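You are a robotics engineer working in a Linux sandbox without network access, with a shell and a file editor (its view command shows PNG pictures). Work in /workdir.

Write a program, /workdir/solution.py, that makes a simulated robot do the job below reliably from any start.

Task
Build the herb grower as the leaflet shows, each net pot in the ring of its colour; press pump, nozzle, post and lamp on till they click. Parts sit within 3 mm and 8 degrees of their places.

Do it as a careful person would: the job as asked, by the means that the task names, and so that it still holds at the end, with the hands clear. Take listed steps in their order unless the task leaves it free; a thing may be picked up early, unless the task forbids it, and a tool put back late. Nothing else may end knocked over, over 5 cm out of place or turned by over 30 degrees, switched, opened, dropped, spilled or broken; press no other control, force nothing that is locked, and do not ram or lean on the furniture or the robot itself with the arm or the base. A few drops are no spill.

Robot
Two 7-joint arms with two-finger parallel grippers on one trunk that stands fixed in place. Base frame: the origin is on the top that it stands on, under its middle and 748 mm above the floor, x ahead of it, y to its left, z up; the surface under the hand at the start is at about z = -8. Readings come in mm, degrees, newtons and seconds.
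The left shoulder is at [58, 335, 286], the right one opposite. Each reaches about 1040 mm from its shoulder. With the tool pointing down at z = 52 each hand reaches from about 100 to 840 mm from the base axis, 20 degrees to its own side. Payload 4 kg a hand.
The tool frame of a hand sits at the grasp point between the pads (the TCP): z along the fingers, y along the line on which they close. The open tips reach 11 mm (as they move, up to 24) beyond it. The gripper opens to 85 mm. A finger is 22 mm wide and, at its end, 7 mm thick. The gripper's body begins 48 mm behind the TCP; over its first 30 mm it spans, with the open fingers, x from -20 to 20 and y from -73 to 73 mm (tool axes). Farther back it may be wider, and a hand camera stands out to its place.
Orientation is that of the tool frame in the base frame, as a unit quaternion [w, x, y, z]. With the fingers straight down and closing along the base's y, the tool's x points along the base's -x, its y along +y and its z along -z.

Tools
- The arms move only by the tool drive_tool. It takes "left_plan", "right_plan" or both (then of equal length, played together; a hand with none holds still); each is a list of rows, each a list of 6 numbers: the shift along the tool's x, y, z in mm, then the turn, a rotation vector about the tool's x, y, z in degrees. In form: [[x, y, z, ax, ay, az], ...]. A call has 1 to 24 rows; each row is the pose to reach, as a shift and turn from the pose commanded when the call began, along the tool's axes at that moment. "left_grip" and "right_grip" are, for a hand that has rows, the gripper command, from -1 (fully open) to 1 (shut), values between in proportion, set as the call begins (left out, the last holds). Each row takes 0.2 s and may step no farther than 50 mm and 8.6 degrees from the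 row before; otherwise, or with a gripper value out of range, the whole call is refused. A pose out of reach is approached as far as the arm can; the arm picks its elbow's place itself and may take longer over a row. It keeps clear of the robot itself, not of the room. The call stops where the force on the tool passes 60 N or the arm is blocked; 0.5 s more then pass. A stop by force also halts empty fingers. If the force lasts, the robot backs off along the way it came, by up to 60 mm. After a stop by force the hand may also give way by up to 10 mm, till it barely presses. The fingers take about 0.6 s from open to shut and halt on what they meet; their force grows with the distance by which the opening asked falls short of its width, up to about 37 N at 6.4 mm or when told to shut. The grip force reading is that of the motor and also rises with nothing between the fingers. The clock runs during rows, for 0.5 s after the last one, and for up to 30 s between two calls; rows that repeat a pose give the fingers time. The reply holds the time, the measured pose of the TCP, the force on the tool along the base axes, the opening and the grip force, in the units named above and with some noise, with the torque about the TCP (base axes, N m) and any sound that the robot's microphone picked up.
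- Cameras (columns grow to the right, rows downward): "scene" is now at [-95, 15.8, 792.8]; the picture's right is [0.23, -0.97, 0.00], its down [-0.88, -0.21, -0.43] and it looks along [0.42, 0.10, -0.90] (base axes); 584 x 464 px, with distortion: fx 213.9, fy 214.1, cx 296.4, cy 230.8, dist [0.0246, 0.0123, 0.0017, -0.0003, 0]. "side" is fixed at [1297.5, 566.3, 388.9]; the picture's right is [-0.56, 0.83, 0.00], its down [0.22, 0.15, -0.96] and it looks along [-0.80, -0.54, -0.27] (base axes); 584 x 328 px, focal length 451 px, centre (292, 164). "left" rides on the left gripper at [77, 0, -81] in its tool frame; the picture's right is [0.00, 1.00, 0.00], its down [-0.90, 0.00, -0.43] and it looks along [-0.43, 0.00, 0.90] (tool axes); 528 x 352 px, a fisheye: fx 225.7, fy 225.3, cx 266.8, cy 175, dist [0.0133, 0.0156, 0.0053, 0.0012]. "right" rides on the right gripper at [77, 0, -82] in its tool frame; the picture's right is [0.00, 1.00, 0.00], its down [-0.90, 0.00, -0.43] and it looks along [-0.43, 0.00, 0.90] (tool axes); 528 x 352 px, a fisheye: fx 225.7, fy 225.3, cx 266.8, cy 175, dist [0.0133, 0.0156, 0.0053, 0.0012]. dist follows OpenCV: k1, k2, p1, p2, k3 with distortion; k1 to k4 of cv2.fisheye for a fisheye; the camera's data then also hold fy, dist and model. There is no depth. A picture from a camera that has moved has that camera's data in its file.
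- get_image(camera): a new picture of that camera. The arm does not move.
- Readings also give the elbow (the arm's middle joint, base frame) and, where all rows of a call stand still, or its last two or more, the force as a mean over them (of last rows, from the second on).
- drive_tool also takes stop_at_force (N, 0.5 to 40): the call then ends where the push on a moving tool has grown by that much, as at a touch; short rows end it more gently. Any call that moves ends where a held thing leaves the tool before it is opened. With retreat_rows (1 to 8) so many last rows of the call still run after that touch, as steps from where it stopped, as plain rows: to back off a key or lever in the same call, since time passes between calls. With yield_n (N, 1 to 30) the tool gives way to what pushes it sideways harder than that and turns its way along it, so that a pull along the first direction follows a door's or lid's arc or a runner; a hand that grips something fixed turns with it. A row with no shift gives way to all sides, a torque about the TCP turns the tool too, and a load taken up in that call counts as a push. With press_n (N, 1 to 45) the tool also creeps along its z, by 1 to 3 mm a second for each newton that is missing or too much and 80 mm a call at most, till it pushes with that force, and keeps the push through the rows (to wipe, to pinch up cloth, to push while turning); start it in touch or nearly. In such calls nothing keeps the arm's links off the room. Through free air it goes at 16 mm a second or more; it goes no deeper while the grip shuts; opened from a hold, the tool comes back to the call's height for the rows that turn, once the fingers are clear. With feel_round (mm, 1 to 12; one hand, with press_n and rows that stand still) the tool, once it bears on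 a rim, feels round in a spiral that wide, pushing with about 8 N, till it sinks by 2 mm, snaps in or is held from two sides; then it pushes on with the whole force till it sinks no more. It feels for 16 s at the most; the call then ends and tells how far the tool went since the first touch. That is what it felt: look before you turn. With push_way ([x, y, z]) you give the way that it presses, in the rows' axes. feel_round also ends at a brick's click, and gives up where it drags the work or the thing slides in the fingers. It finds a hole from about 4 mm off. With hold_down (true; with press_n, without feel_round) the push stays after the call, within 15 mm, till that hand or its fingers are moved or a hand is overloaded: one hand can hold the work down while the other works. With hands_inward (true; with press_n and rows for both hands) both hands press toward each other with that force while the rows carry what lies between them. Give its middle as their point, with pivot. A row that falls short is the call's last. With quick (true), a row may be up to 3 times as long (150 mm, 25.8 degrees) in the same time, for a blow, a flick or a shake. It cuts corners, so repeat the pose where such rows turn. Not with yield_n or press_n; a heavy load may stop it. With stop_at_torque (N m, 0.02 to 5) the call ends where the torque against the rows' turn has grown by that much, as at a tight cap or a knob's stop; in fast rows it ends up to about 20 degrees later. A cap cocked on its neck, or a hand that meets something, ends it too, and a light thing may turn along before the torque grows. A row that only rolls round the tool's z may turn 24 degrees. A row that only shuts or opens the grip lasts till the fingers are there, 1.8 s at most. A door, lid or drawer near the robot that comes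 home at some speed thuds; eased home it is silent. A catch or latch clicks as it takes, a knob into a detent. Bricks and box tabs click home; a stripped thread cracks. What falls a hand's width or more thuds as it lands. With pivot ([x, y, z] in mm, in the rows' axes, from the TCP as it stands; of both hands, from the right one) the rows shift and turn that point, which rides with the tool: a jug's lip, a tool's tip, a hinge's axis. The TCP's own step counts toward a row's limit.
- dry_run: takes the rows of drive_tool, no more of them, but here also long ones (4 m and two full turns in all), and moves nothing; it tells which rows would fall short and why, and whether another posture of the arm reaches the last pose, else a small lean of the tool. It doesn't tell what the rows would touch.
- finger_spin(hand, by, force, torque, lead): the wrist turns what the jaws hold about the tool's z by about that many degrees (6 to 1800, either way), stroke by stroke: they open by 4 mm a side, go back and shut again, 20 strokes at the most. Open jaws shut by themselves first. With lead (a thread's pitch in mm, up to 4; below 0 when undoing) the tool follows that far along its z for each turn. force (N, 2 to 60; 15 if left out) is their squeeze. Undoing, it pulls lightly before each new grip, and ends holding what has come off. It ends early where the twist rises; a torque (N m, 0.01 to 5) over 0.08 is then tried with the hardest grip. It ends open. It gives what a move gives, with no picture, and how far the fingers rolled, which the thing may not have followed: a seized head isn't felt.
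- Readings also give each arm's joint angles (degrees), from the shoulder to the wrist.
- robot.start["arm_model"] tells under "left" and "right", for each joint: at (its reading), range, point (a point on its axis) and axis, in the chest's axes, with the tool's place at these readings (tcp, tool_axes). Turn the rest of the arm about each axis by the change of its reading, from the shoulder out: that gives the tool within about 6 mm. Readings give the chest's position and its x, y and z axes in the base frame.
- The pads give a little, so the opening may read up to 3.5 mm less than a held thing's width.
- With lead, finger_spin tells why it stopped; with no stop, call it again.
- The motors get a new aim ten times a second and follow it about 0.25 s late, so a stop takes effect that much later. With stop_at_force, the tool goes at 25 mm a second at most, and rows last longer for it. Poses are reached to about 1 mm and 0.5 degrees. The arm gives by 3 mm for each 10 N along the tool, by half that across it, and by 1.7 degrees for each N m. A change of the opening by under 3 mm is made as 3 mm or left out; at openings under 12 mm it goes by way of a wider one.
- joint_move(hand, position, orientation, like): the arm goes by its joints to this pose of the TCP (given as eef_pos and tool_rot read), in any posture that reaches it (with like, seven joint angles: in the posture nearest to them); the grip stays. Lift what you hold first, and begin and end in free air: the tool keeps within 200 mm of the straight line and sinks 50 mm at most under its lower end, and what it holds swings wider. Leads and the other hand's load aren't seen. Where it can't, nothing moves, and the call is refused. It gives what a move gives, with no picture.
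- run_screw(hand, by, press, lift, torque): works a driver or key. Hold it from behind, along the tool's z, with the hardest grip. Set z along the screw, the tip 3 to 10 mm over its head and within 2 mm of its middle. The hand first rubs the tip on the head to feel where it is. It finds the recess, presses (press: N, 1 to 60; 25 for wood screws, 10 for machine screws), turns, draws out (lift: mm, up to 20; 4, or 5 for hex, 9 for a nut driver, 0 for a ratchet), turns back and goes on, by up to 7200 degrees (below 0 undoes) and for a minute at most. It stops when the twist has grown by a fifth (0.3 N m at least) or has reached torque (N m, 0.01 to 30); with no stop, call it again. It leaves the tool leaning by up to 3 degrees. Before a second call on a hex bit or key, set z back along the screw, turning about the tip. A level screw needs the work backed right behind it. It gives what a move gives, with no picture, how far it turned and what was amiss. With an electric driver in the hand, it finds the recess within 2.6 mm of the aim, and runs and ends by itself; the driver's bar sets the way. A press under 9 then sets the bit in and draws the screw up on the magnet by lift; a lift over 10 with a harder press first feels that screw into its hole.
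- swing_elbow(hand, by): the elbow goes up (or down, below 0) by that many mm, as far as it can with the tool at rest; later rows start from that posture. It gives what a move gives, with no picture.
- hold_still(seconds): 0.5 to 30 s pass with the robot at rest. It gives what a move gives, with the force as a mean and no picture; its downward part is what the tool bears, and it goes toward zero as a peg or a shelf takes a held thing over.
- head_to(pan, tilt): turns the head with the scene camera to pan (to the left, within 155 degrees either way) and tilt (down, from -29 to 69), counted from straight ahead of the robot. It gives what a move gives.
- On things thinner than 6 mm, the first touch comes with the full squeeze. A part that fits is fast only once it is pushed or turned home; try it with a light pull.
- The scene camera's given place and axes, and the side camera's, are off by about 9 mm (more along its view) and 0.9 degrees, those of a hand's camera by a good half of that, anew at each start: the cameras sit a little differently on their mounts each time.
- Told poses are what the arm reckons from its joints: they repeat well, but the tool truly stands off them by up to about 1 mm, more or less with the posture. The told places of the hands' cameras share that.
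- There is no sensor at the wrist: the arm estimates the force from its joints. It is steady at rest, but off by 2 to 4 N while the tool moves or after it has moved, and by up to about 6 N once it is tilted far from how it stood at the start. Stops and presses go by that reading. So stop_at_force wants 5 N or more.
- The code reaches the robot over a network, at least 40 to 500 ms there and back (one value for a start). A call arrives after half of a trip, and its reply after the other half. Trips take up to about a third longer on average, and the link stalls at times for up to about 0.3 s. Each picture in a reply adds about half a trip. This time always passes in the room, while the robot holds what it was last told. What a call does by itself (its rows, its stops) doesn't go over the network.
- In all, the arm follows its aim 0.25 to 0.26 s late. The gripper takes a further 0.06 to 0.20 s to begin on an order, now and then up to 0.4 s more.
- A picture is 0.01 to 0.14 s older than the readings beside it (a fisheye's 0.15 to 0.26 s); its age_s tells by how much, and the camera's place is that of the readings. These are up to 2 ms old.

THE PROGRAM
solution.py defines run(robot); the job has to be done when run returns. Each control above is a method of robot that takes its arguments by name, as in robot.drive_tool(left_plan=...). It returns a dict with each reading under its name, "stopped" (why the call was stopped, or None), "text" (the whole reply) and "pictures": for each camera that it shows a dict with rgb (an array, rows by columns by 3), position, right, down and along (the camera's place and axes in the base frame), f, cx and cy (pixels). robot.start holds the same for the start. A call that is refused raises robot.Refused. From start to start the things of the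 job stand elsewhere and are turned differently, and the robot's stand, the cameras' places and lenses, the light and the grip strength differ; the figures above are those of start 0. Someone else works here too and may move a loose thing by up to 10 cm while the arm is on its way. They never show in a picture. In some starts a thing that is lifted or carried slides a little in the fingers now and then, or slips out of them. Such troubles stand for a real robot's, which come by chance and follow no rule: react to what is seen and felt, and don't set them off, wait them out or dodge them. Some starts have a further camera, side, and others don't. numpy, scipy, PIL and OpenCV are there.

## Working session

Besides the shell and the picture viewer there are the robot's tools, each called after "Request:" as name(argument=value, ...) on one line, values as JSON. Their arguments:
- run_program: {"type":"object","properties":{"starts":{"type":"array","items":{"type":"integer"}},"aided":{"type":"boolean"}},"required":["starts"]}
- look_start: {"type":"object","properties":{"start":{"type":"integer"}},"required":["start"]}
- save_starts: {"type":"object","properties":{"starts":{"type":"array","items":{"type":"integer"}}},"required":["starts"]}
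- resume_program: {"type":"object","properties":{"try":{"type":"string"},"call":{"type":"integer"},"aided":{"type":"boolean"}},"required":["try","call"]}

Start 0 reads:
clock: 0.0
left_eef_pos: [521.5, 266.6, 282.9]
left_tool_rot: [0.0, 0.0, 1.0, 0.0]
left_force: [-0.1, 0.0, -0.1]
left_ft_torque: [0.0, -0.01, -0.01]
left_finger_gap: 85.2
left_finger_force: 0.0
left_joint angles: [-23.7, 31.5, -52.6, 81.2, 25.0, 79.4, 150.7]
left_elbow: [254.0, 424.1, 646.9]
right_eef_pos: [475.7, -263.6, 333.7]
right_tool_rot: [0.001, 0.001, 1.0, 0.0]
right_force: [-0.1, 0.0, -0.1]
right_ft_torque: [-0.01, -0.01, -0.01]
right_finger_gap: 85.2
right_finger_force: 0.1
right_joint angles: [-34.4, 30.6, -72.6, 82.2, 29.1, 88.0, 143.2]
right_elbow: [227.0, -456.0, 651.0]
chest position: [0.2, -0.1, 285.8]
chest axes: [[1.0, -0.0004, 0.0], [0.0004, 1.0, 0.0], [0.0, 0.0, 1.0]]
head pan, tilt: [13.6, 64.5]
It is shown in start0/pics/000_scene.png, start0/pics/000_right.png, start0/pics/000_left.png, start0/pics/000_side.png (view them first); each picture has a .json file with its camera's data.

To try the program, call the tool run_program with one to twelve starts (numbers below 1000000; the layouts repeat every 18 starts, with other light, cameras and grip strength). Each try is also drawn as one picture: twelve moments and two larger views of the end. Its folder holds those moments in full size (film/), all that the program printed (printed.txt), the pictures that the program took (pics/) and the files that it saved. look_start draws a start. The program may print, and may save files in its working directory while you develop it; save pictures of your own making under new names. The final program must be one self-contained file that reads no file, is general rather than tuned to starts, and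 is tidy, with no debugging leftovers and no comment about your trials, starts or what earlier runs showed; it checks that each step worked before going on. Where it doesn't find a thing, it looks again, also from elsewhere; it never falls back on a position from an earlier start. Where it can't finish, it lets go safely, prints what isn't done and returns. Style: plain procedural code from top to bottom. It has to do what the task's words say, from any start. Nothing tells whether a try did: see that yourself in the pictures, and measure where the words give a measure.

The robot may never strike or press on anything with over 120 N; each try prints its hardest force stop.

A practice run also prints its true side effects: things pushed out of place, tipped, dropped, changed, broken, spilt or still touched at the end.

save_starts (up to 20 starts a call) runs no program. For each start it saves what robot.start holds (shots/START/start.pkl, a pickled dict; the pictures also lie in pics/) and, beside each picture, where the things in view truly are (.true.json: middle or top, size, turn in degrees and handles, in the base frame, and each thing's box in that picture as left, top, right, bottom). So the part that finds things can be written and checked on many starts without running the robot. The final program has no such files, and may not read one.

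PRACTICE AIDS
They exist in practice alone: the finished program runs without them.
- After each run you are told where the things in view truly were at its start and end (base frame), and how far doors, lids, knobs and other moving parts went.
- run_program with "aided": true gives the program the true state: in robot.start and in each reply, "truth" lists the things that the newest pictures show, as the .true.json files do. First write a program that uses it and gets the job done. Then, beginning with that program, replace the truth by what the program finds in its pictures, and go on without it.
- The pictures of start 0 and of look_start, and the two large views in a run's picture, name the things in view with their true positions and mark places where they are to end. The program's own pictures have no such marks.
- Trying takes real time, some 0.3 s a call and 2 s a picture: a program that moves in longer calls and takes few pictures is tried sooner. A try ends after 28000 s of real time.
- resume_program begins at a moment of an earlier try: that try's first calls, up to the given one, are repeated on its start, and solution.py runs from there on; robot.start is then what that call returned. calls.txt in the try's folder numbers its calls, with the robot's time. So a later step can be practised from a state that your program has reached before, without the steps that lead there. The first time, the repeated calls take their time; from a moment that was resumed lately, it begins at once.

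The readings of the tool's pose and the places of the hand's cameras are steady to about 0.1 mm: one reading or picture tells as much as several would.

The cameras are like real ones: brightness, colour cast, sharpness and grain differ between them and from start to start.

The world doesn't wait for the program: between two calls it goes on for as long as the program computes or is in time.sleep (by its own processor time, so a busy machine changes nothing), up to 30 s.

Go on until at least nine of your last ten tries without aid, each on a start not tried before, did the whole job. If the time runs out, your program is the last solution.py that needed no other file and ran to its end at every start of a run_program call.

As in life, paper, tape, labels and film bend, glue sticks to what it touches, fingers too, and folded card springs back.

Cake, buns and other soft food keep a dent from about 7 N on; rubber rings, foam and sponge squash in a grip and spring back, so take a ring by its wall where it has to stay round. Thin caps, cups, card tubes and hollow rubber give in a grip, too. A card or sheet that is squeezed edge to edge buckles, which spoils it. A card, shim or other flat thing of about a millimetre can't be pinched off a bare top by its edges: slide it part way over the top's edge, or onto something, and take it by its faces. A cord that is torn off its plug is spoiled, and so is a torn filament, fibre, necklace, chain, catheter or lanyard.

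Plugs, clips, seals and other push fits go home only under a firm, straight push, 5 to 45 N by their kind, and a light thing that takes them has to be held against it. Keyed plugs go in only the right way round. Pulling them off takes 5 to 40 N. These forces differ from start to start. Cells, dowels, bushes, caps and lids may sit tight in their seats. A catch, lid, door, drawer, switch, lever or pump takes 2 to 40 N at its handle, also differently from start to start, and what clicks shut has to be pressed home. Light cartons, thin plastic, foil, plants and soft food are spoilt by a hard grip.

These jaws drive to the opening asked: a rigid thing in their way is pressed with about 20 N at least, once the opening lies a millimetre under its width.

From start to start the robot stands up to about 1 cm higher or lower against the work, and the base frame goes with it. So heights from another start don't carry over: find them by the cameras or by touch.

```bash
cd /workdir; ls -laR . | head -50; for f in start0/pics/*.json; do echo $f; cat $f; echo; done; nproc; free -g; python3 -c "import cv2,scipy,numpy;print(cv2.__version__,scipy.__version__,numpy.__version__)"; pip list 2>/dev/null
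```

```text
.:
total 16
drwxr-xr-x  4 agent agent 4096 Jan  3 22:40 .
drwxr-xr-x 22 root  root  4096 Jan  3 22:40 ..
drwxr-xr-x  2 agent agent 4096 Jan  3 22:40 pics
drwxr-xr-x  3 agent agent 4096 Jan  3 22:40 start0

./pics:
total 8
drwxr-xr-x 2 agent agent 4096 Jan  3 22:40 .
drwxr-xr-x 4 agent agent 4096 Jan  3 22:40 ..

./start0:
total 12
drwxr-xr-x 3 agent agent 4096 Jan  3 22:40 .
drwxr-xr-x 4 agent agent 4096 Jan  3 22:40 ..
drwxr-xr-x 2 agent agent 4096 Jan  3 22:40 pics

./start0/pics:
total 1372
drwxr-xr-x 2 agent agent   4096 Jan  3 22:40 .
drwxr-xr-x 3 agent agent   4096 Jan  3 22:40 ..
-rw-r--r-- 1 agent agent    265 Jan  1  1970 000_left.json
-rw-r--r-- 1 agent agent 300163 Jan  1  1970 000_left.png
-rw-r--r-- 1 agent agent    267 Jan  1  1970 000_right.json
-rw-r--r-- 1 agent agent 292981 Jan  1  1970 000_right.png
-rw-r--r-- 1 agent agent    269 Jan  1  1970 000_scene.json
-rw-r--r-- 1 agent agent 454484 Jan  1  1970 000_scene.png
-rw-r--r-- 1 agent agent    195 Jan  1  1970 000_side.json
-rw-r--r-- 1 agent agent 326193 Jan  1  1970 000_side.png
start0/pics/000_left.json
{"position": [445.1, 266.3, 364.4], "right": [0.0029, 1.0, -0.0], "down": [0.9021, -0.0026, 0.4315], "along": [0.4315, -0.0012, -0.9021], "f": 225.7, "cx": 266.8, "cy": 175.0, "fy": 225.3, "dist": [0.0133, 0.0156, 0.0053, 0.0012], "model": "fisheye", "age_s": 0.23}
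start0/pics/000_right.json
{"position": [399.3, -262.4, 414.3], "right": [0.0039, 1.0, 0.0005], "down": [0.9021, -0.0038, 0.4316], "along": [0.4316, -0.0012, -0.9021], "f": 225.7, "cx": 266.8, "cy": 175.0, "fy": 225.3, "dist": [0.0133, 0.0156, 0.0053, 0.0012], "model": "fisheye", "age_s": 0.2}
start0/pics/000_scene.json
{"position": [-95.0, 15.8, 792.8], "right": [0.2348, -0.972, 0.0], "down": [-0.8771, -0.2119, -0.431], "along": [0.419, 0.1012, -0.9023], "f": 213.9, "cx": 296.4, "cy": 230.8, "fy": 214.1, "dist": [0.0246, 0.0123, 0.0017, -0.0003, 0], "model": "radial", "age_s": 0.048}
start0/pics/000_side.json
{"position": [1297.5, 566.3, 388.9], "right": [-0.5623, 0.827, 0.0], "down": [0.2219, 0.1509, -0.9633], "along": [-0.7966, -0.5416, -0.2683], "f": 450.6, "cx": 292.0, "cy": 164.0, "age_s": 0.057}
2
               total        used        free      shared  buff/cache   available
Mem:               3           0           3           0           0           3
Swap:              0           0           0
4.12.0 1.16.1 2.3.5
```

View /workdir/start0/pics/000_scene.png

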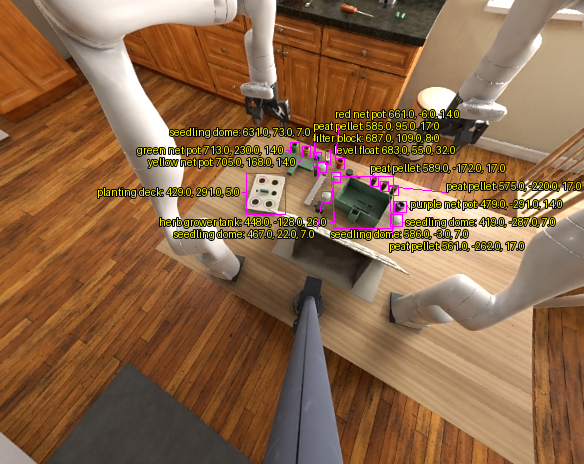

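View /workdir/start0/pics/000_right.png

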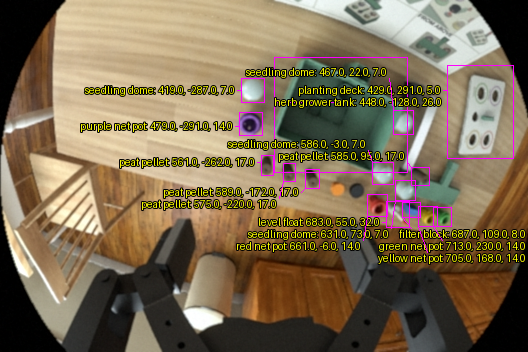

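View /workdir/start0/pics/000_left.png

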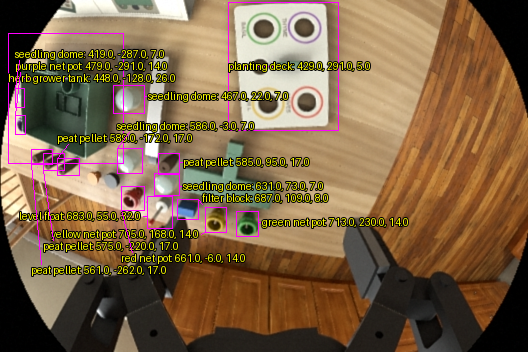

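View /workdir/start0/pics/000_side.png

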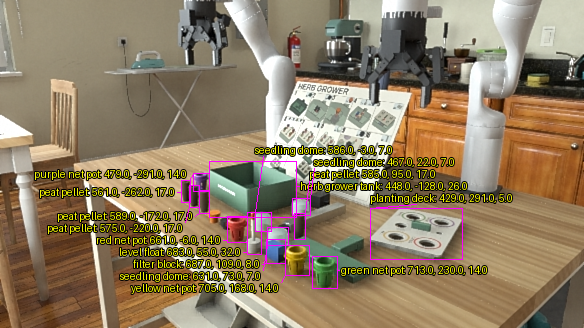

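Request:
save_starts(starts=[0,1,2,3,4,5,6,7,8,9,10,11,12,13,14,15,16,17])

```text
shots/0: start.pkl, pics/000_scene.true.json, pics/000_right.true.json, pics/000_left.true.json, pics/000_side.true.json
shots/1: start.pkl, pics/000_scene.true.json, pics/000_right.true.json, pics/000_left.true.json, pics/000_side.true.json
shots/2: start.pkl, pics/000_scene.true.json, pics/000_right.true.json, pics/000_left.true.json, pics/000_side.true.json
shots/3: start.pkl, pics/000_scene.true.json, pics/000_right.true.json, pics/000_left.true.json, pics/000_side.true.json
shots/4: start.pkl, pics/000_scene.true.json, pics/000_right.true.json, pics/000_left.true.json, pics/000_side.true.json
shots/5: start.pkl, pics/000_scene.true.json, pics/000_right.true.json, pics/000_left.true.json, pics/000_side.true.json
shots/6: start.pkl, pics/000_scene.true.json, pics/000_right.true.json, pics/000_left.true.json, pics/000_side.true.json
shots/7: start.pkl, pics/000_scene.true.json, pics/000_right.true.json, pics/000_left.true.json, pics/000_side.true.json
shots/8: start.pkl, pics/000_scene.true.json, pics/000_right.true.json, pics/000_left.true.json, pics/000_side.true.json
shots/9: start.pkl, pics/000_scene.true.json, pics/000_right.true.json, pics/000_left.true.json, pics/000_side.true.json
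shots/10: start.pkl, pics/000_scene.true.json, pics/000_right.true.json, pics/000_left.true.json, pics/000_side.true.json
shots/11: start.pkl, pics/000_scene.true.json, pics/000_right.true.json, pics/000_left.true.json, pics/000_side.true.json
shots/12: start.pkl, pics/000_scene.true.json, pics/000_right.true.json, pics/000_left.true.json, pics/000_side.true.json
shots/13: start.pkl, pics/000_scene.true.json, pics/000_right.true.json, pics/000_left.true.json, pics/000_side.true.json
shots/14: start.pkl, pics/000_scene.true.json, pics/000_right.true.json, pics/000_left.true.json, pics/000_side.true.json
shots/15: start.pkl, pics/000_scene.true.json, pics/000_right.true.json, pics/000_left.true.json, pics/000_side.true.json
shots/16: start.pkl, pics/000_scene.true.json, pics/000_right.true.json, pics/000_left.true.json, pics/000_side.true.json
shots/17: start.pkl, pics/000_scene.true.json, pics/000_right.true.json, pics/000_left.true.json, pics/000_side.true.json
```

View /workdir/v/a.png

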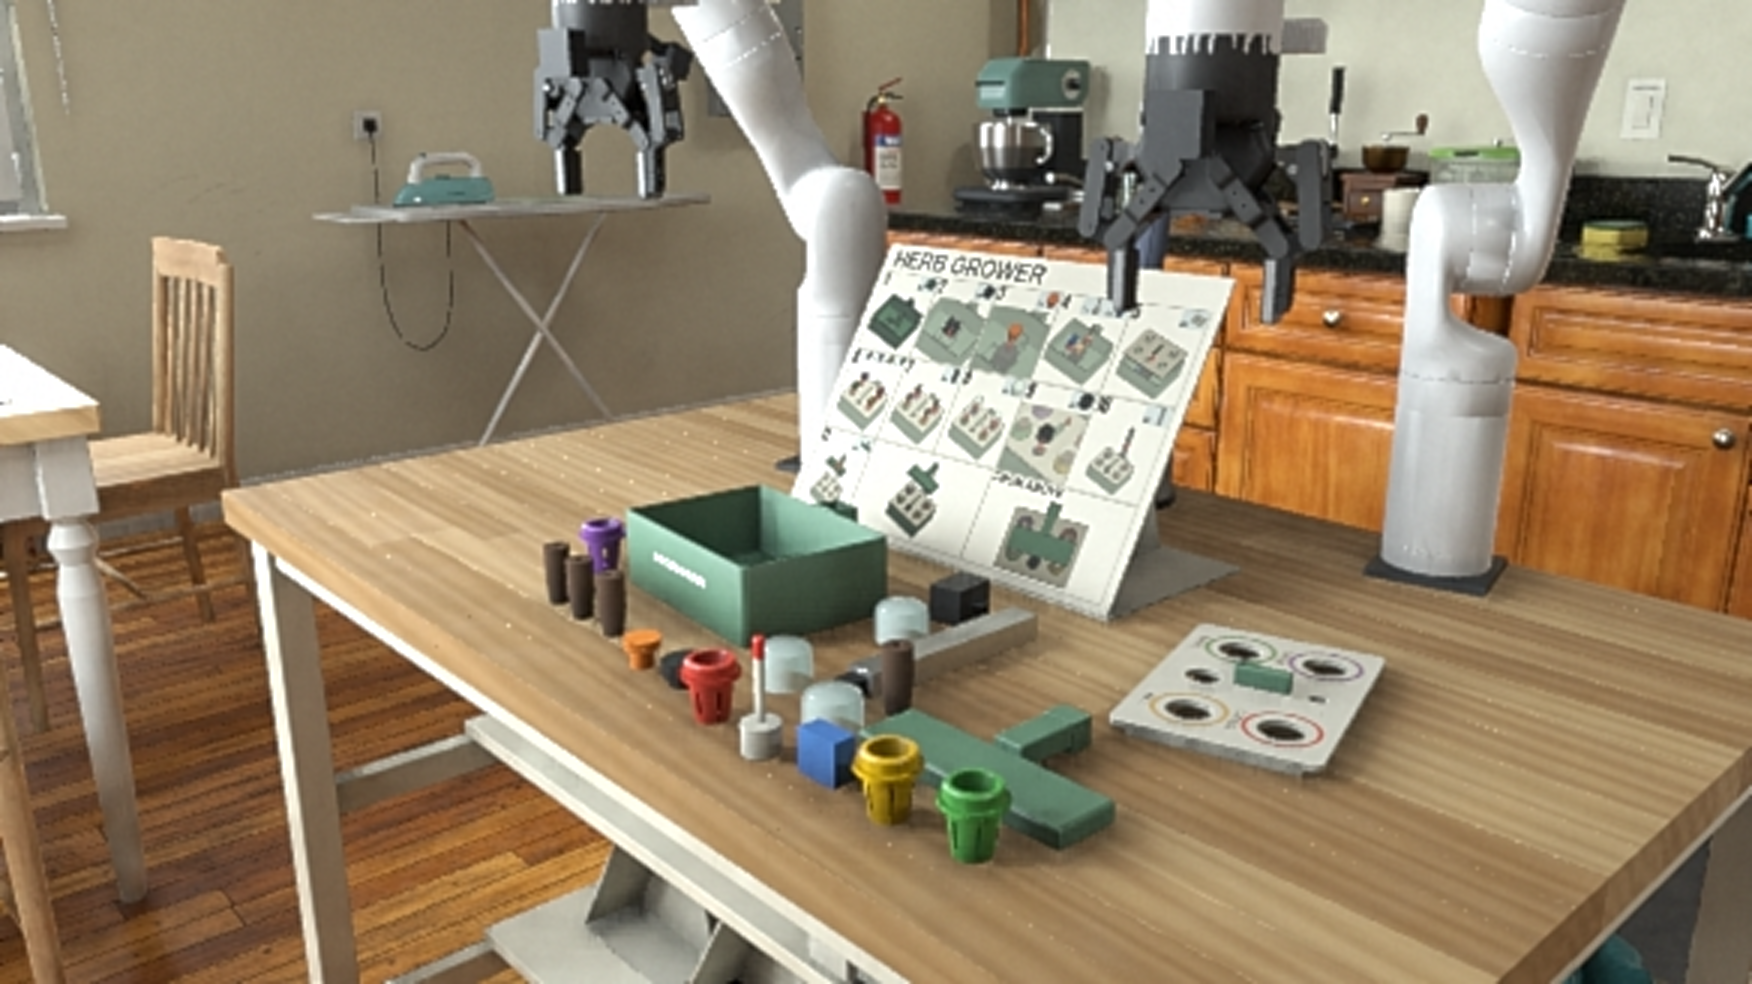

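View /workdir/v/b.png

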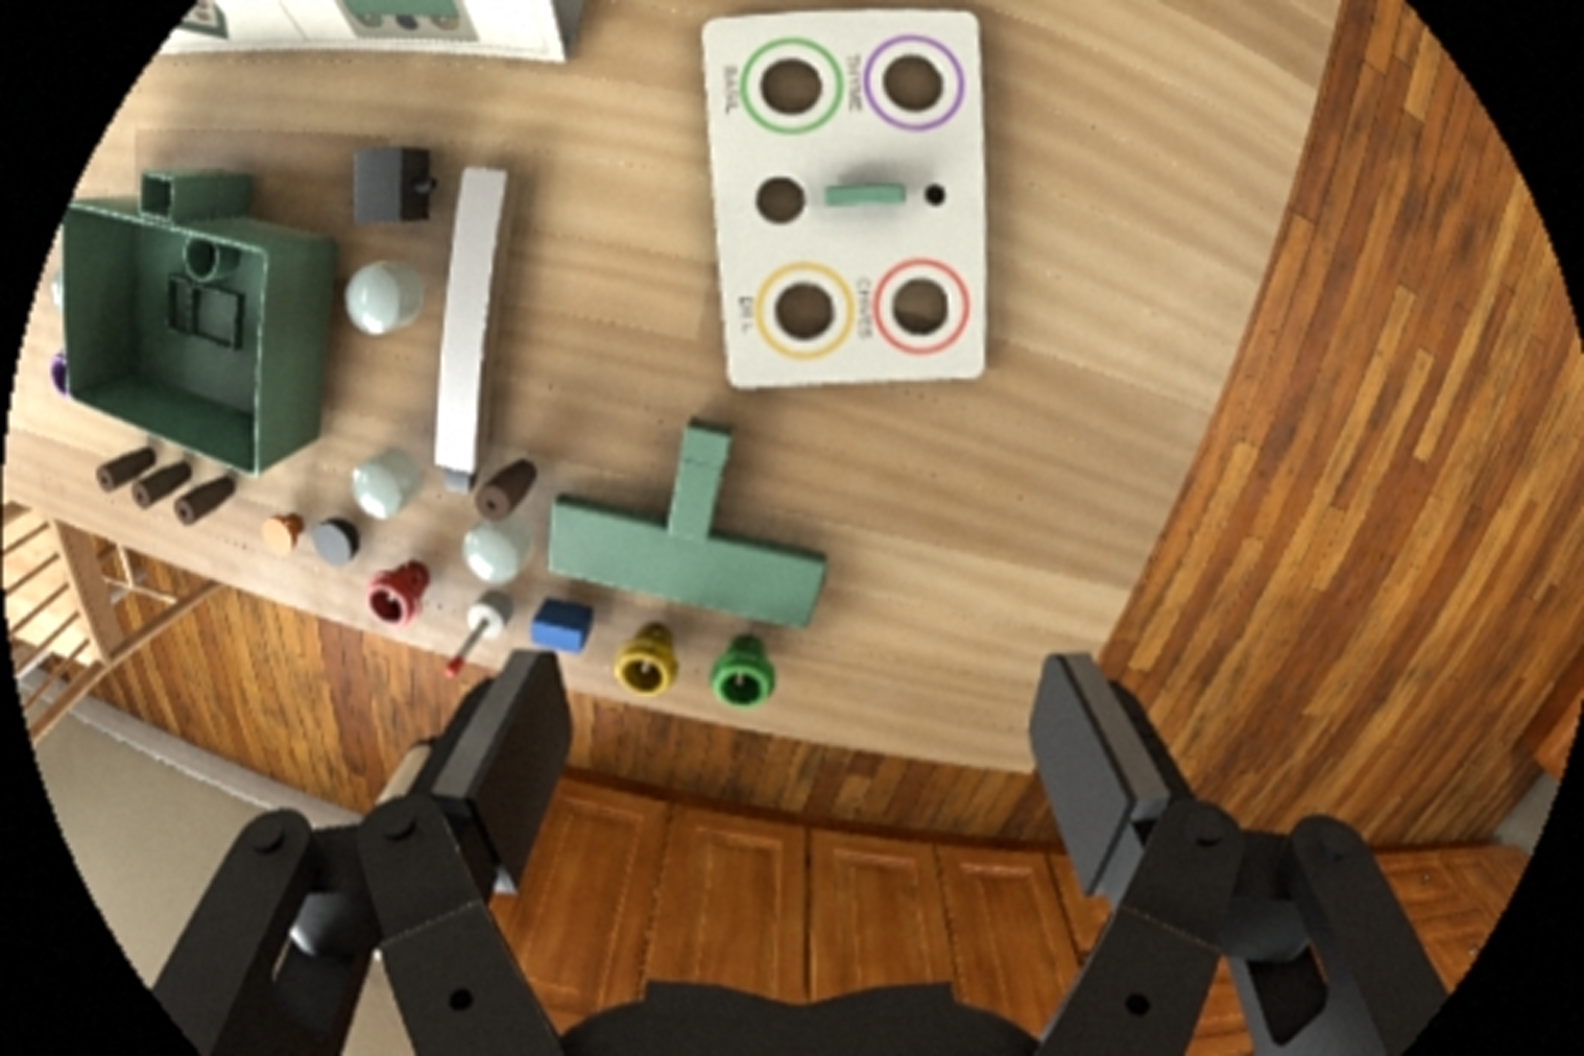

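View /workdir/v/c.png

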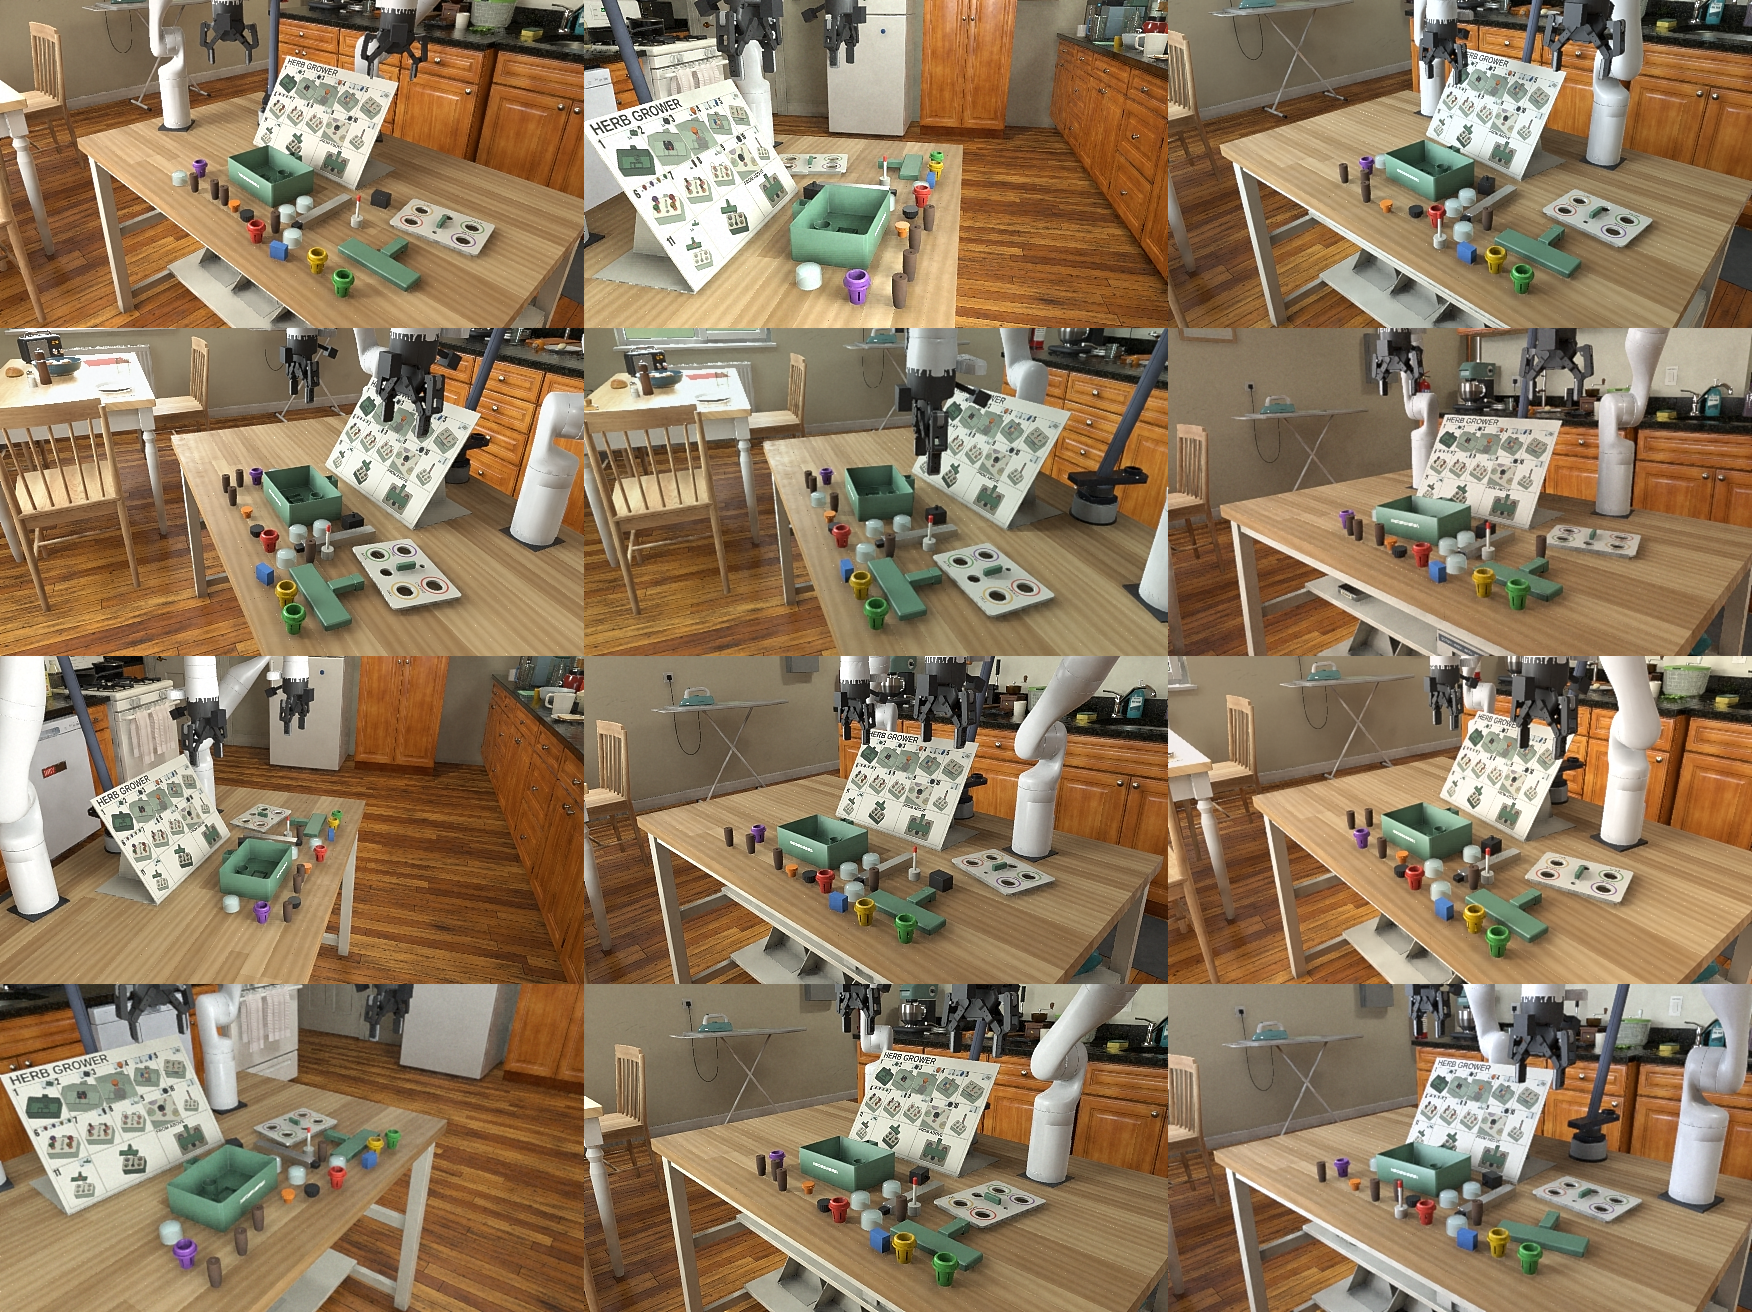

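```bash
cd /workdir; python3 -c "
import json,pickle,numpy as np
for s in range(18):
    st=pickle.load(open(f'shots/{s}/start.pkl','rb'))
    names=set()
    for c in ['scene','left','right','side']:
        t=json.load(open(f'shots/{s}/pics/000_{c}.true.json'))['things']
        names|={x['name'] for x in t}
    t=json.load(open(f'shots/{s}/pics/000_scene.true.json'))['things']
    print(s,st['left_eef_pos'],st['right_eef_pos'],st['left_tool_rot'],len(names),[ (st['pictures'][c]['f'],st['pictures'][c]['rgb'].shape[:2],st['pictures'][c].get('model')) for c in ['left','scene']])
    print('   ',' '.join('%s(%d,%d,%d)'%(x['name'].split()[0][:4] if 'pot' in x['name'] else x['name'].split()[-1][:4],x['centre'][0],x['centre'][1],x['yaw']) for x in t), t[0]['foot_top_z'])
"; python3 mont.py v/c.png 3 1 shots/{1,2,3,4,5,6,7,8,9,10,11,12}/pics/000_left.png
```

```text
0 [521.5, 266.6, 282.9] [475.7, -263.6, 333.7] [0.0, 0.0, 1.0, 0.0] 10 [(225.7, (352, 528), 'fisheye'), (213.9, (464, 584), 'radial')]
    tank(448,-128,70) bloc(687,109,168) floa(683,55,-76) deck(429,291,3) gree(713,230,-18) pell(589,-172,-14) dome(631,73,76) yell(705,168,-21) pell(585,95,166) dome(586,-3,166) purp(479,-291,-14) pell(575,-220,99) dome(419,-287,76) red(661,-6,0) pell(561,-262,59) dome(467,22,152) [-8.0, 60.0]
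1 [468.1, 343.9, 309.7] [372.0, -56.3, 306.7] [0.002, 0.001, 1.0, 0.001] 10 [(225.7, (352, 528), 'fisheye'), (250.7, (464, 584), 'radial')]
    tank(444,68,45) bloc(759,121,160) floa(620,285,50) deck(606,480,-121) gree(852,252,-36) pell(567,-39,140) dome(706,144,50) yell(791,202,-55) pell(669,102,145) dome(609,121,140) purp(424,-142,-41) pell(541,-70,140) dome(468,-187,58) red(707,65,-124) pell(511,-132,-179) dome(563,159,140) [-8.0, 60.0]
2 [438.2, 139.0, 298.8] [420.4, -187.1, 319.4] [0.0, 0.0, 1.0, 0.0] 10 [(225.7, (352, 528), 'fisheye'), (287.0, (464, 584), 'radial')]
    tank(538,-131,96) bloc(648,186,-174) floa(541,148,-169) deck(299,219,-159) gree(632,322,-7) pell(691,-131,120) dome(636,130,96) yell(646,241,5) pell(695,-38,-84) dome(582,32,-169) purp(646,-298,4) pell(705,-218,-104) dome(556,-283,99) red(654,68,2) pell(710,-290,-96) dome(520,23,-173) [-4.0, 64.0]
3 [453.3, 406.9, 346.5] [376.5, 0.1, 248.9] [0.001, 0.001, 1.0, -0.002] 10 [(225.7, (352, 528), 'fisheye'), (270.5, (464, 584), 'radial')]
    tank(457,32,84) bloc(672,317,178) floa(671,246,-175) deck(372,450,-96) gree(678,446,25) pell(607,-63,-114) dome(616,262,89) yell(663,379,-4) pell(560,284,-170) dome(554,183,179) purp(547,-127,-1) pell(648,-12,13) dome(487,-135,89) red(618,190,-3) pell(619,-134,42) dome(496,177,179) [-3.0, 65.0]
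4 [452.1, 302.1, 313.1] [444.4, -119.3, 264.9] [0.0, -0.001, 1.0, 0.001] 10 [(225.7, (352, 528), 'fisheye'), (284.9, (464, 584), 'radial')]
    tank(479,-15,87) bloc(689,232,-162) floa(538,212,177) deck(428,326,80) gree(692,374,-11) pell(644,-173,-40) dome(628,198,87) yell(678,312,-3) pell(578,210,177) dome(564,121,177) purp(550,-189,-3) pell(651,-95,-84) dome(489,-196,87) red(640,137,-7) pell(599,-191,87) dome(504,124,177) [0.0, 68.0]
5 [492.8, 229.2, 248.6] [441.4, -127.5, 339.4] [-0.001, 0.0, 1.0, 0.001] 10 [(225.7, (352, 528), 'fisheye'), (253.1, (464, 584), 'radial')]
    tank(515,-139,95) bloc(629,192,-168) floa(446,106,-167) deck(356,230,106) gree(589,331,8) pell(643,-97,-165) dome(586,127,103) yell(607,252,14) pell(535,126,-167) dome(555,25,-165) purp(658,-285,37) pell(696,-217,39) dome(683,-150,-178) red(632,69,-70) pell(710,-260,95) dome(488,10,178) [-4.0, 64.0]
6 [459.7, 290.9, 336.9] [441.5, -127.4, 342.9] [0.001, -0.001, 1.0, 0.0] 10 [(225.7, (352, 528), 'fisheye'), (247.6, (464, 584), 'radial')]
    tank(461,-33,88) bloc(697,161,154) floa(553,192,170) deck(349,354,95) gree(718,336,-9) pell(608,-62,170) dome(640,166,80) yell(707,266,-15) pell(502,290,-132) dome(566,98,170) purp(552,-223,-154) pell(608,-130,176) dome(449,-205,80) red(655,94,138) pell(591,-172,86) dome(507,109,170) [-2.0, 66.0]
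7 [442.7, 316.1, 356.6] [375.7, -21.7, 344.2] [0.001, -0.001, 1.0, 0.0] 10 [(225.7, (352, 528), 'fisheye'), (291.4, (464, 584), 'radial')]
    tank(462,36,100) bloc(557,361,-155) floa(432,296,-168) deck(275,387,-91) gree(524,487,6) pell(587,80,-171) dome(538,282,94) yell(537,422,12) pell(471,305,-168) dome(496,197,177) purp(584,-118,38) pell(639,-90,13) dome(491,-111,102) red(583,217,144) pell(602,31,112) dome(417,196,-174) [-4.0, 64.0]
8 [411.0, 355.2, 324.2] [376.4, -11.4, 277.1] [0.0, 0.001, 1.0, -0.002] 10 [(225.7, (352, 528), 'fisheye'), (224.7, (464, 584), 'radial')]
    tank(496,27,103) bloc(620,302,20) floa(411,283,-164) deck(227,376,-96) gree(576,461,5) pell(643,55,171) dome(568,276,102) yell(604,374,16) pell(517,276,-168) dome(526,186,-168) purp(616,-142,23) pell(663,-76,20) dome(532,-140,102) red(604,219,-11) pell(694,-157,107) dome(454,170,-168) [-2.0, 66.0]
9 [443.4, 443.3, 307.0] [375.6, -18.9, 270.1] [0.0, 0.001, 1.0, 0.0] 10 [(225.7, (352, 528), 'fisheye'), (236.4, (464, 584), 'radial')]
    tank(481,85,102) bloc(613,399,-169) floa(472,335,-170) deck(293,426,-61) gree(588,538,4) pell(623,110,-163) dome(586,335,95) yell(587,464,4) pell(512,341,-170) dome(554,241,-167) purp(644,28,-178) pell(632,-96,72) dome(513,-75,100) red(615,276,-83) pell(583,-88,-171) dome(444,226,-170) [-6.0, 62.0]
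10 [524.4, 502.5, 273.0] [376.4, -8.1, 336.0] [0.0, 0.001, 1.0, 0.0] 10 [(225.7, (352, 528), 'fisheye'), (218.9, (464, 584), 'radial')]
    tank(468,31,106) bloc(610,359,180) floa(474,291,-170) deck(335,381,90) gree(590,479,15) pell(643,-49,162) dome(565,297,100) yell(585,412,10) pell(514,298,-170) dome(534,194,-168) purp(599,-136,2) pell(611,17,-84) dome(516,-118,100) red(615,237,15) pell(674,-127,-146) dome(459,186,-169) [-8.0, 60.0]
11 [406.0, 361.8, 337.4] [375.1, -23.6, 348.4] [0.001, 0.0, 1.0, -0.001] 10 [(225.7, (352, 528), 'fisheye'), (214.0, (464, 584), 'radial')]
    tank(431,16,99) bloc(599,336,180) floa(460,277,-175) deck(307,350,-4) gree(583,476,1) pell(597,-61,-12) dome(559,262,96) yell(591,391,4) pell(500,281,-175) dome(524,178,-147) purp(557,-132,6) pell(613,1,-138) dome(469,-134,95) red(595,205,4) pell(610,-115,87) dome(433,176,-180) [0.0, 68.0]
12 [421.5, 183.1, 283.4] [426.1, -173.6, 353.1] [0.002, 0.003, 1.0, 0.0] 10 [(225.7, (352, 528), 'fisheye'), (233.1, (464, 584), 'radial')]
    tank(461,-144,106) bloc(592,186,-161) floa(624,3,9) deck(252,188,-85) gree(557,309,49) pell(589,-70,-168) dome(572,126,101) yell(563,238,21) pell(521,127,-169) dome(510,15,-173) purp(625,-294,18) pell(629,-104,-177) dome(529,-289,101) red(598,58,-6) pell(682,-290,97) dome(440,9,126) [-8.0, 60.0]
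13 [467.4, 275.7, 275.9] [434.2, -152.3, 255.6] [0.0, -0.001, 1.0, -0.001] 10 [(225.7, (352, 528), 'fisheye'), (274.4, (464, 584), 'radial')]
    tank(400,-74,75) bloc(642,69,107) floa(512,163,168) deck(367,294,13) gree(687,306,8) pell(567,-115,134) dome(599,135,78) yell(670,231,-10) pell(658,172,88) dome(524,69,168) purp(478,-265,-30) pell(545,-173,79) dome(400,-232,78) red(584,67,-12) pell(540,-273,-45) dome(434,80,164) [-1.0, 67.0]
14 [300.0, 728.9, 292.1] [376.0, -12.6, 333.1] [0.0, -0.001, 1.0, 0.0] 10 [(225.7, (352, 528), 'fisheye'), (214.4, (464, 584), 'radial')]
    tank(488,103,55) bloc(792,182,-128) floa(744,213,144) deck(565,493,121) gree(899,340,-43) pell(585,-22,-35) dome(799,245,54) yell(835,304,-36) pell(710,278,151) dome(647,191,152) purp(468,-129,-132) pell(658,13,41) dome(428,-40,55) red(716,158,-32) pell(550,-105,43) dome(581,231,-150) [-10.0, 58.0]
15 [424.0, 178.4, 339.7] [419.8, -188.8, 272.6] [0.0, 0.0, 1.0, 0.0] 10 [(225.7, (352, 528), 'fisheye'), (240.2, (464, 584), 'radial')]
    tank(508,-100,80) bloc(712,84,87) floa(677,-115,53) deck(329,315,50) gree(739,314,-5) pell(635,-56,161) dome(661,127,79) yell(711,200,-34) pell(609,148,164) dome(588,59,169) purp(531,-245,-11) pell(614,-165,171) dome(470,-244,79) red(649,58,-11) pell(576,-291,-77) dome(527,67,163) [0.0, 68.0]
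16 [475.3, 263.7, 270.7] [455.2, -66.0, 276.5] [0.001, -0.001, 1.0, 0.0] 10 [(225.7, (352, 528), 'fisheye'), (245.1, (464, 584), 'radial')]
    tank(451,-15,74) bloc(696,231,170) floa(685,131,-37) deck(423,360,80) gree(704,378,65) pell(612,-220,97) dome(633,199,84) yell(695,299,-1) pell(585,214,174) dome(566,125,174) purp(535,-183,-6) pell(565,-245,-35) dome(475,-188,84) red(627,129,-6) pell(605,-46,0) dome(506,131,174) [0.0, 68.0]
17 [499.8, 214.1, 306.7] [443.0, -122.8, 312.1] [0.001, -0.002, 1.0, 0.0] 10 [(225.7, (352, 528), 'fisheye'), (227.2, (464, 584), 'radial')]
    tank(459,-92,78) bloc(657,75,21) floa(476,188,152) deck(268,328,-179) gree(672,302,-14) pell(586,-97,172) dome(629,153,79) yell(669,218,5) pell(548,184,161) dome(537,61,172) purp(511,-275,-20) pell(582,-194,20) dome(435,-247,82) red(598,63,-8) pell(573,-284,-60) dome(451,59,176) [-2.0, 66.0]
```

View /workdir/v/c.png

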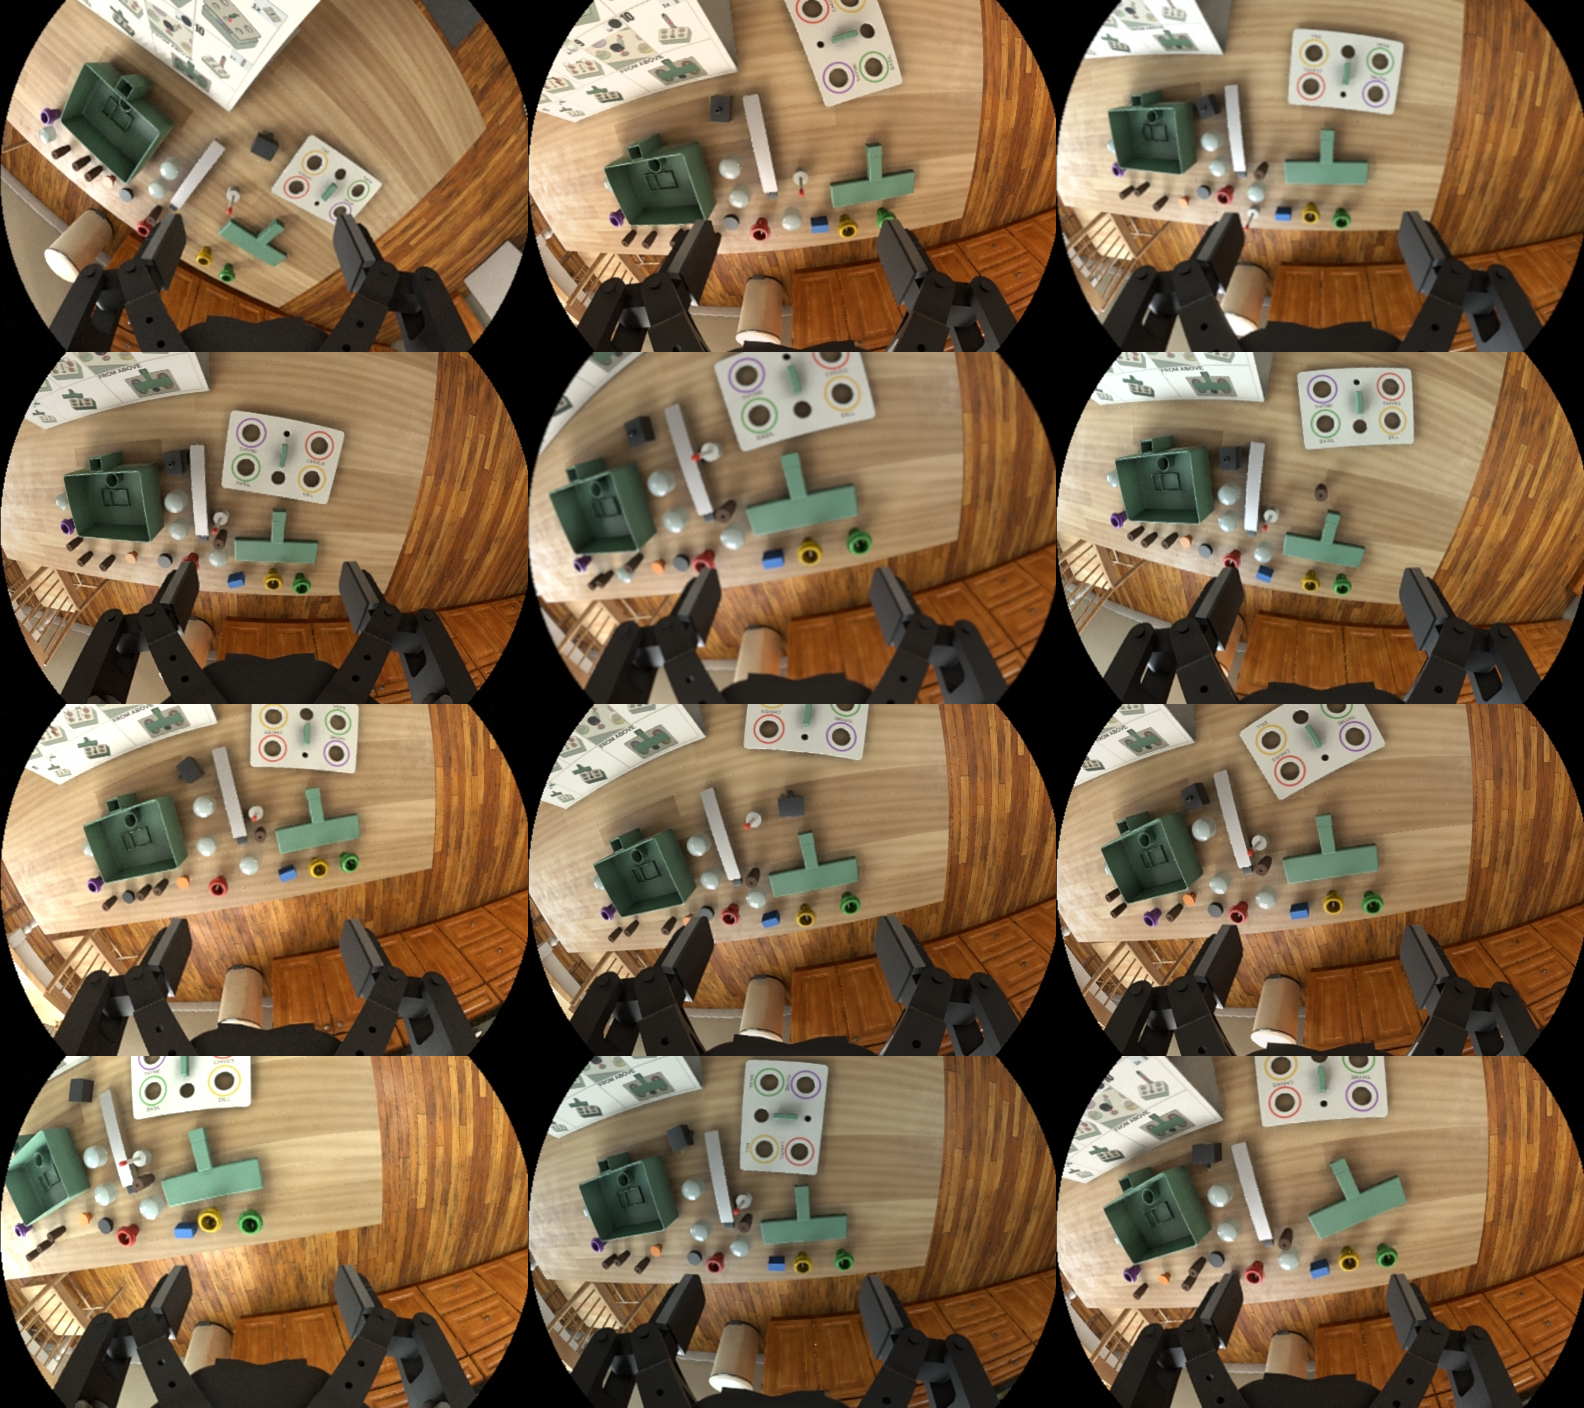

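```bash
cd /workdir; cat > geo.py <<'E'
import numpy as np, cv2, json, pickle
from scipy.spatial.transform import Rotation as Rot
def camR(c): return np.array([c['right'],c['down'],c['along']],float).T
def project(c,P):
    P=np.atleast_2d(np.asarray(P,float)); q=(P-np.asarray(c['position']))@camR(c)
    fy=c.get('fy',c['f']); m=c.get('model')
    if m=='fisheye':
        r=np.hypot(q[:,0],q[:,1]); th=np.arctan2(r,q[:,2]); k=c['dist']
        d=th*(1+k[0]*th**2+k[1]*th**4+k[2]*th**6+k[3]*th**8)/np.maximum(r,1e-9)
        x,y=q[:,0]*d,q[:,1]*d
    else:
        x,y=q[:,0]/q[:,2],q[:,1]/q[:,2]
        if m=='radial':
            k1,k2,p1,p2,k3=c['dist']; r2=x*x+y*y; g=1+k1*r2+k2*r2**2+k3*r2**3
            x,y=x*g+2*p1*x*y+p2*(r2+2*x*x), y*g+p1*(r2+2*y*y)+2*p2*x*y
    return np.c_[x*c['f']+c['cx'],y*fy+c['cy']]
def rays(c,uv):
    uv=np.atleast_2d(np.asarray(uv,float)); fy=c.get('fy',c['f']); m=c.get('model')
    x=(uv[:,0]-c['cx'])/c['f']; y=(uv[:,1]-c['cy'])/fy
    if m=='fisheye':
        d=np.hypot(x,y); th=d.copy(); k=c['dist']
        for _ in range(12):
            f=th*(1+k[0]*th**2+k[1]*th**4+k[2]*th**6+k[3]*th**8)-d
            th-=f/(1+3*k[0]*th**2+5*k[1]*th**4+7*k[2]*th**6+9*k[3]*th**8)
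        s=np.sin(th)/np.maximum(d,1e-9); v=np.c_[x*s,y*s,np.cos(th)]
    else:
        if m=='radial':
            u=cv2.undistortPoints(np.c_[x,y][:,None],np.eye(3),np.array(c['dist'],float))[:,0]; x,y=u.T
        v=np.c_[x,y,np.ones_like(x)]; v/=np.linalg.norm(v,axis=1)[:,None]
    return v@camR(c).T
def onplane(c,uv,z):
    v=rays(c,uv); o=np.asarray(c['position'],float); return o+v*((z-o[2])/v[:,2])[:,None]
def tri(obs):
    A=np.zeros((3,3));b=np.zeros(3)
    for c,uv in obs:
        v=rays(c,uv)[0]; M=np.eye(3)-np.outer(v,v); A+=M; b+=M@np.asarray(c['position'])
    return np.linalg.solve(A,b)
def start(s): return pickle.load(open(f'/workdir/shots/{s}/start.pkl','rb'))
E
python3 -c "
from geo import *
p=start(0)['pictures']
a=onplane(p['left'],[565/3,60/3],-8)[0];print(a)
s=p['side']
a=onplane(s,[1108/3,618/3],-8)[0];b=onplane(s,[890/3,548/3],-8)[0];print(a,b)
print(onplane(s,[1238/3,568/3],-8))
u=(a-b)/np.linalg.norm(a-b)
v=rays(s,[1232/3,280/3])[0];o=s['position'];t=(a-o)@u/(v@u);c=o+t*v;print(c)
n=np.cross(u,c-a);n/=np.linalg.norm(n);print(n)
v=rays(s,[893/3,245/3])[0];print(o+v*((a-o)@n/(v@n)))
for nm,uv,z in [('pump',(385,185),25),('post1',(483,170),10),('post2',(457,490),10),('noz',(280,535),10),('cap',(335,543),5),('lamp',(688,562),8),('lampend',(708,425),16)]: print(nm,onplane(p['left'],np.array(uv)/3,z))
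"
```

```text
[346.67107725 140.68521988  -8.        ]
[330.52138691 138.90361247  -8.        ] [ 275.99656752 -112.07938495   -8.        ]
[[147.0128879  182.69947546  -8.        ]]
[183.03846727 170.94354999 255.51772265]
[ 0.84797864 -0.18421918  0.49698644]
[  94.87880569 -229.6936519   257.4341789 ]
pump [[405.14575001  44.55926383  25.        ]]
post1 [[404.87304902  97.94519341  10.        ]]
post2 [[590.05575757  54.28783376  10.        ]]
noz [[ 621.53805737 -109.40987504   10.        ]]
cap [[630.12680428 -61.70822963   5.        ]]
lamp [[640.24714691 197.72420694   8.        ]]
lampend [[551.72638354 216.18395958  16.        ]]
```

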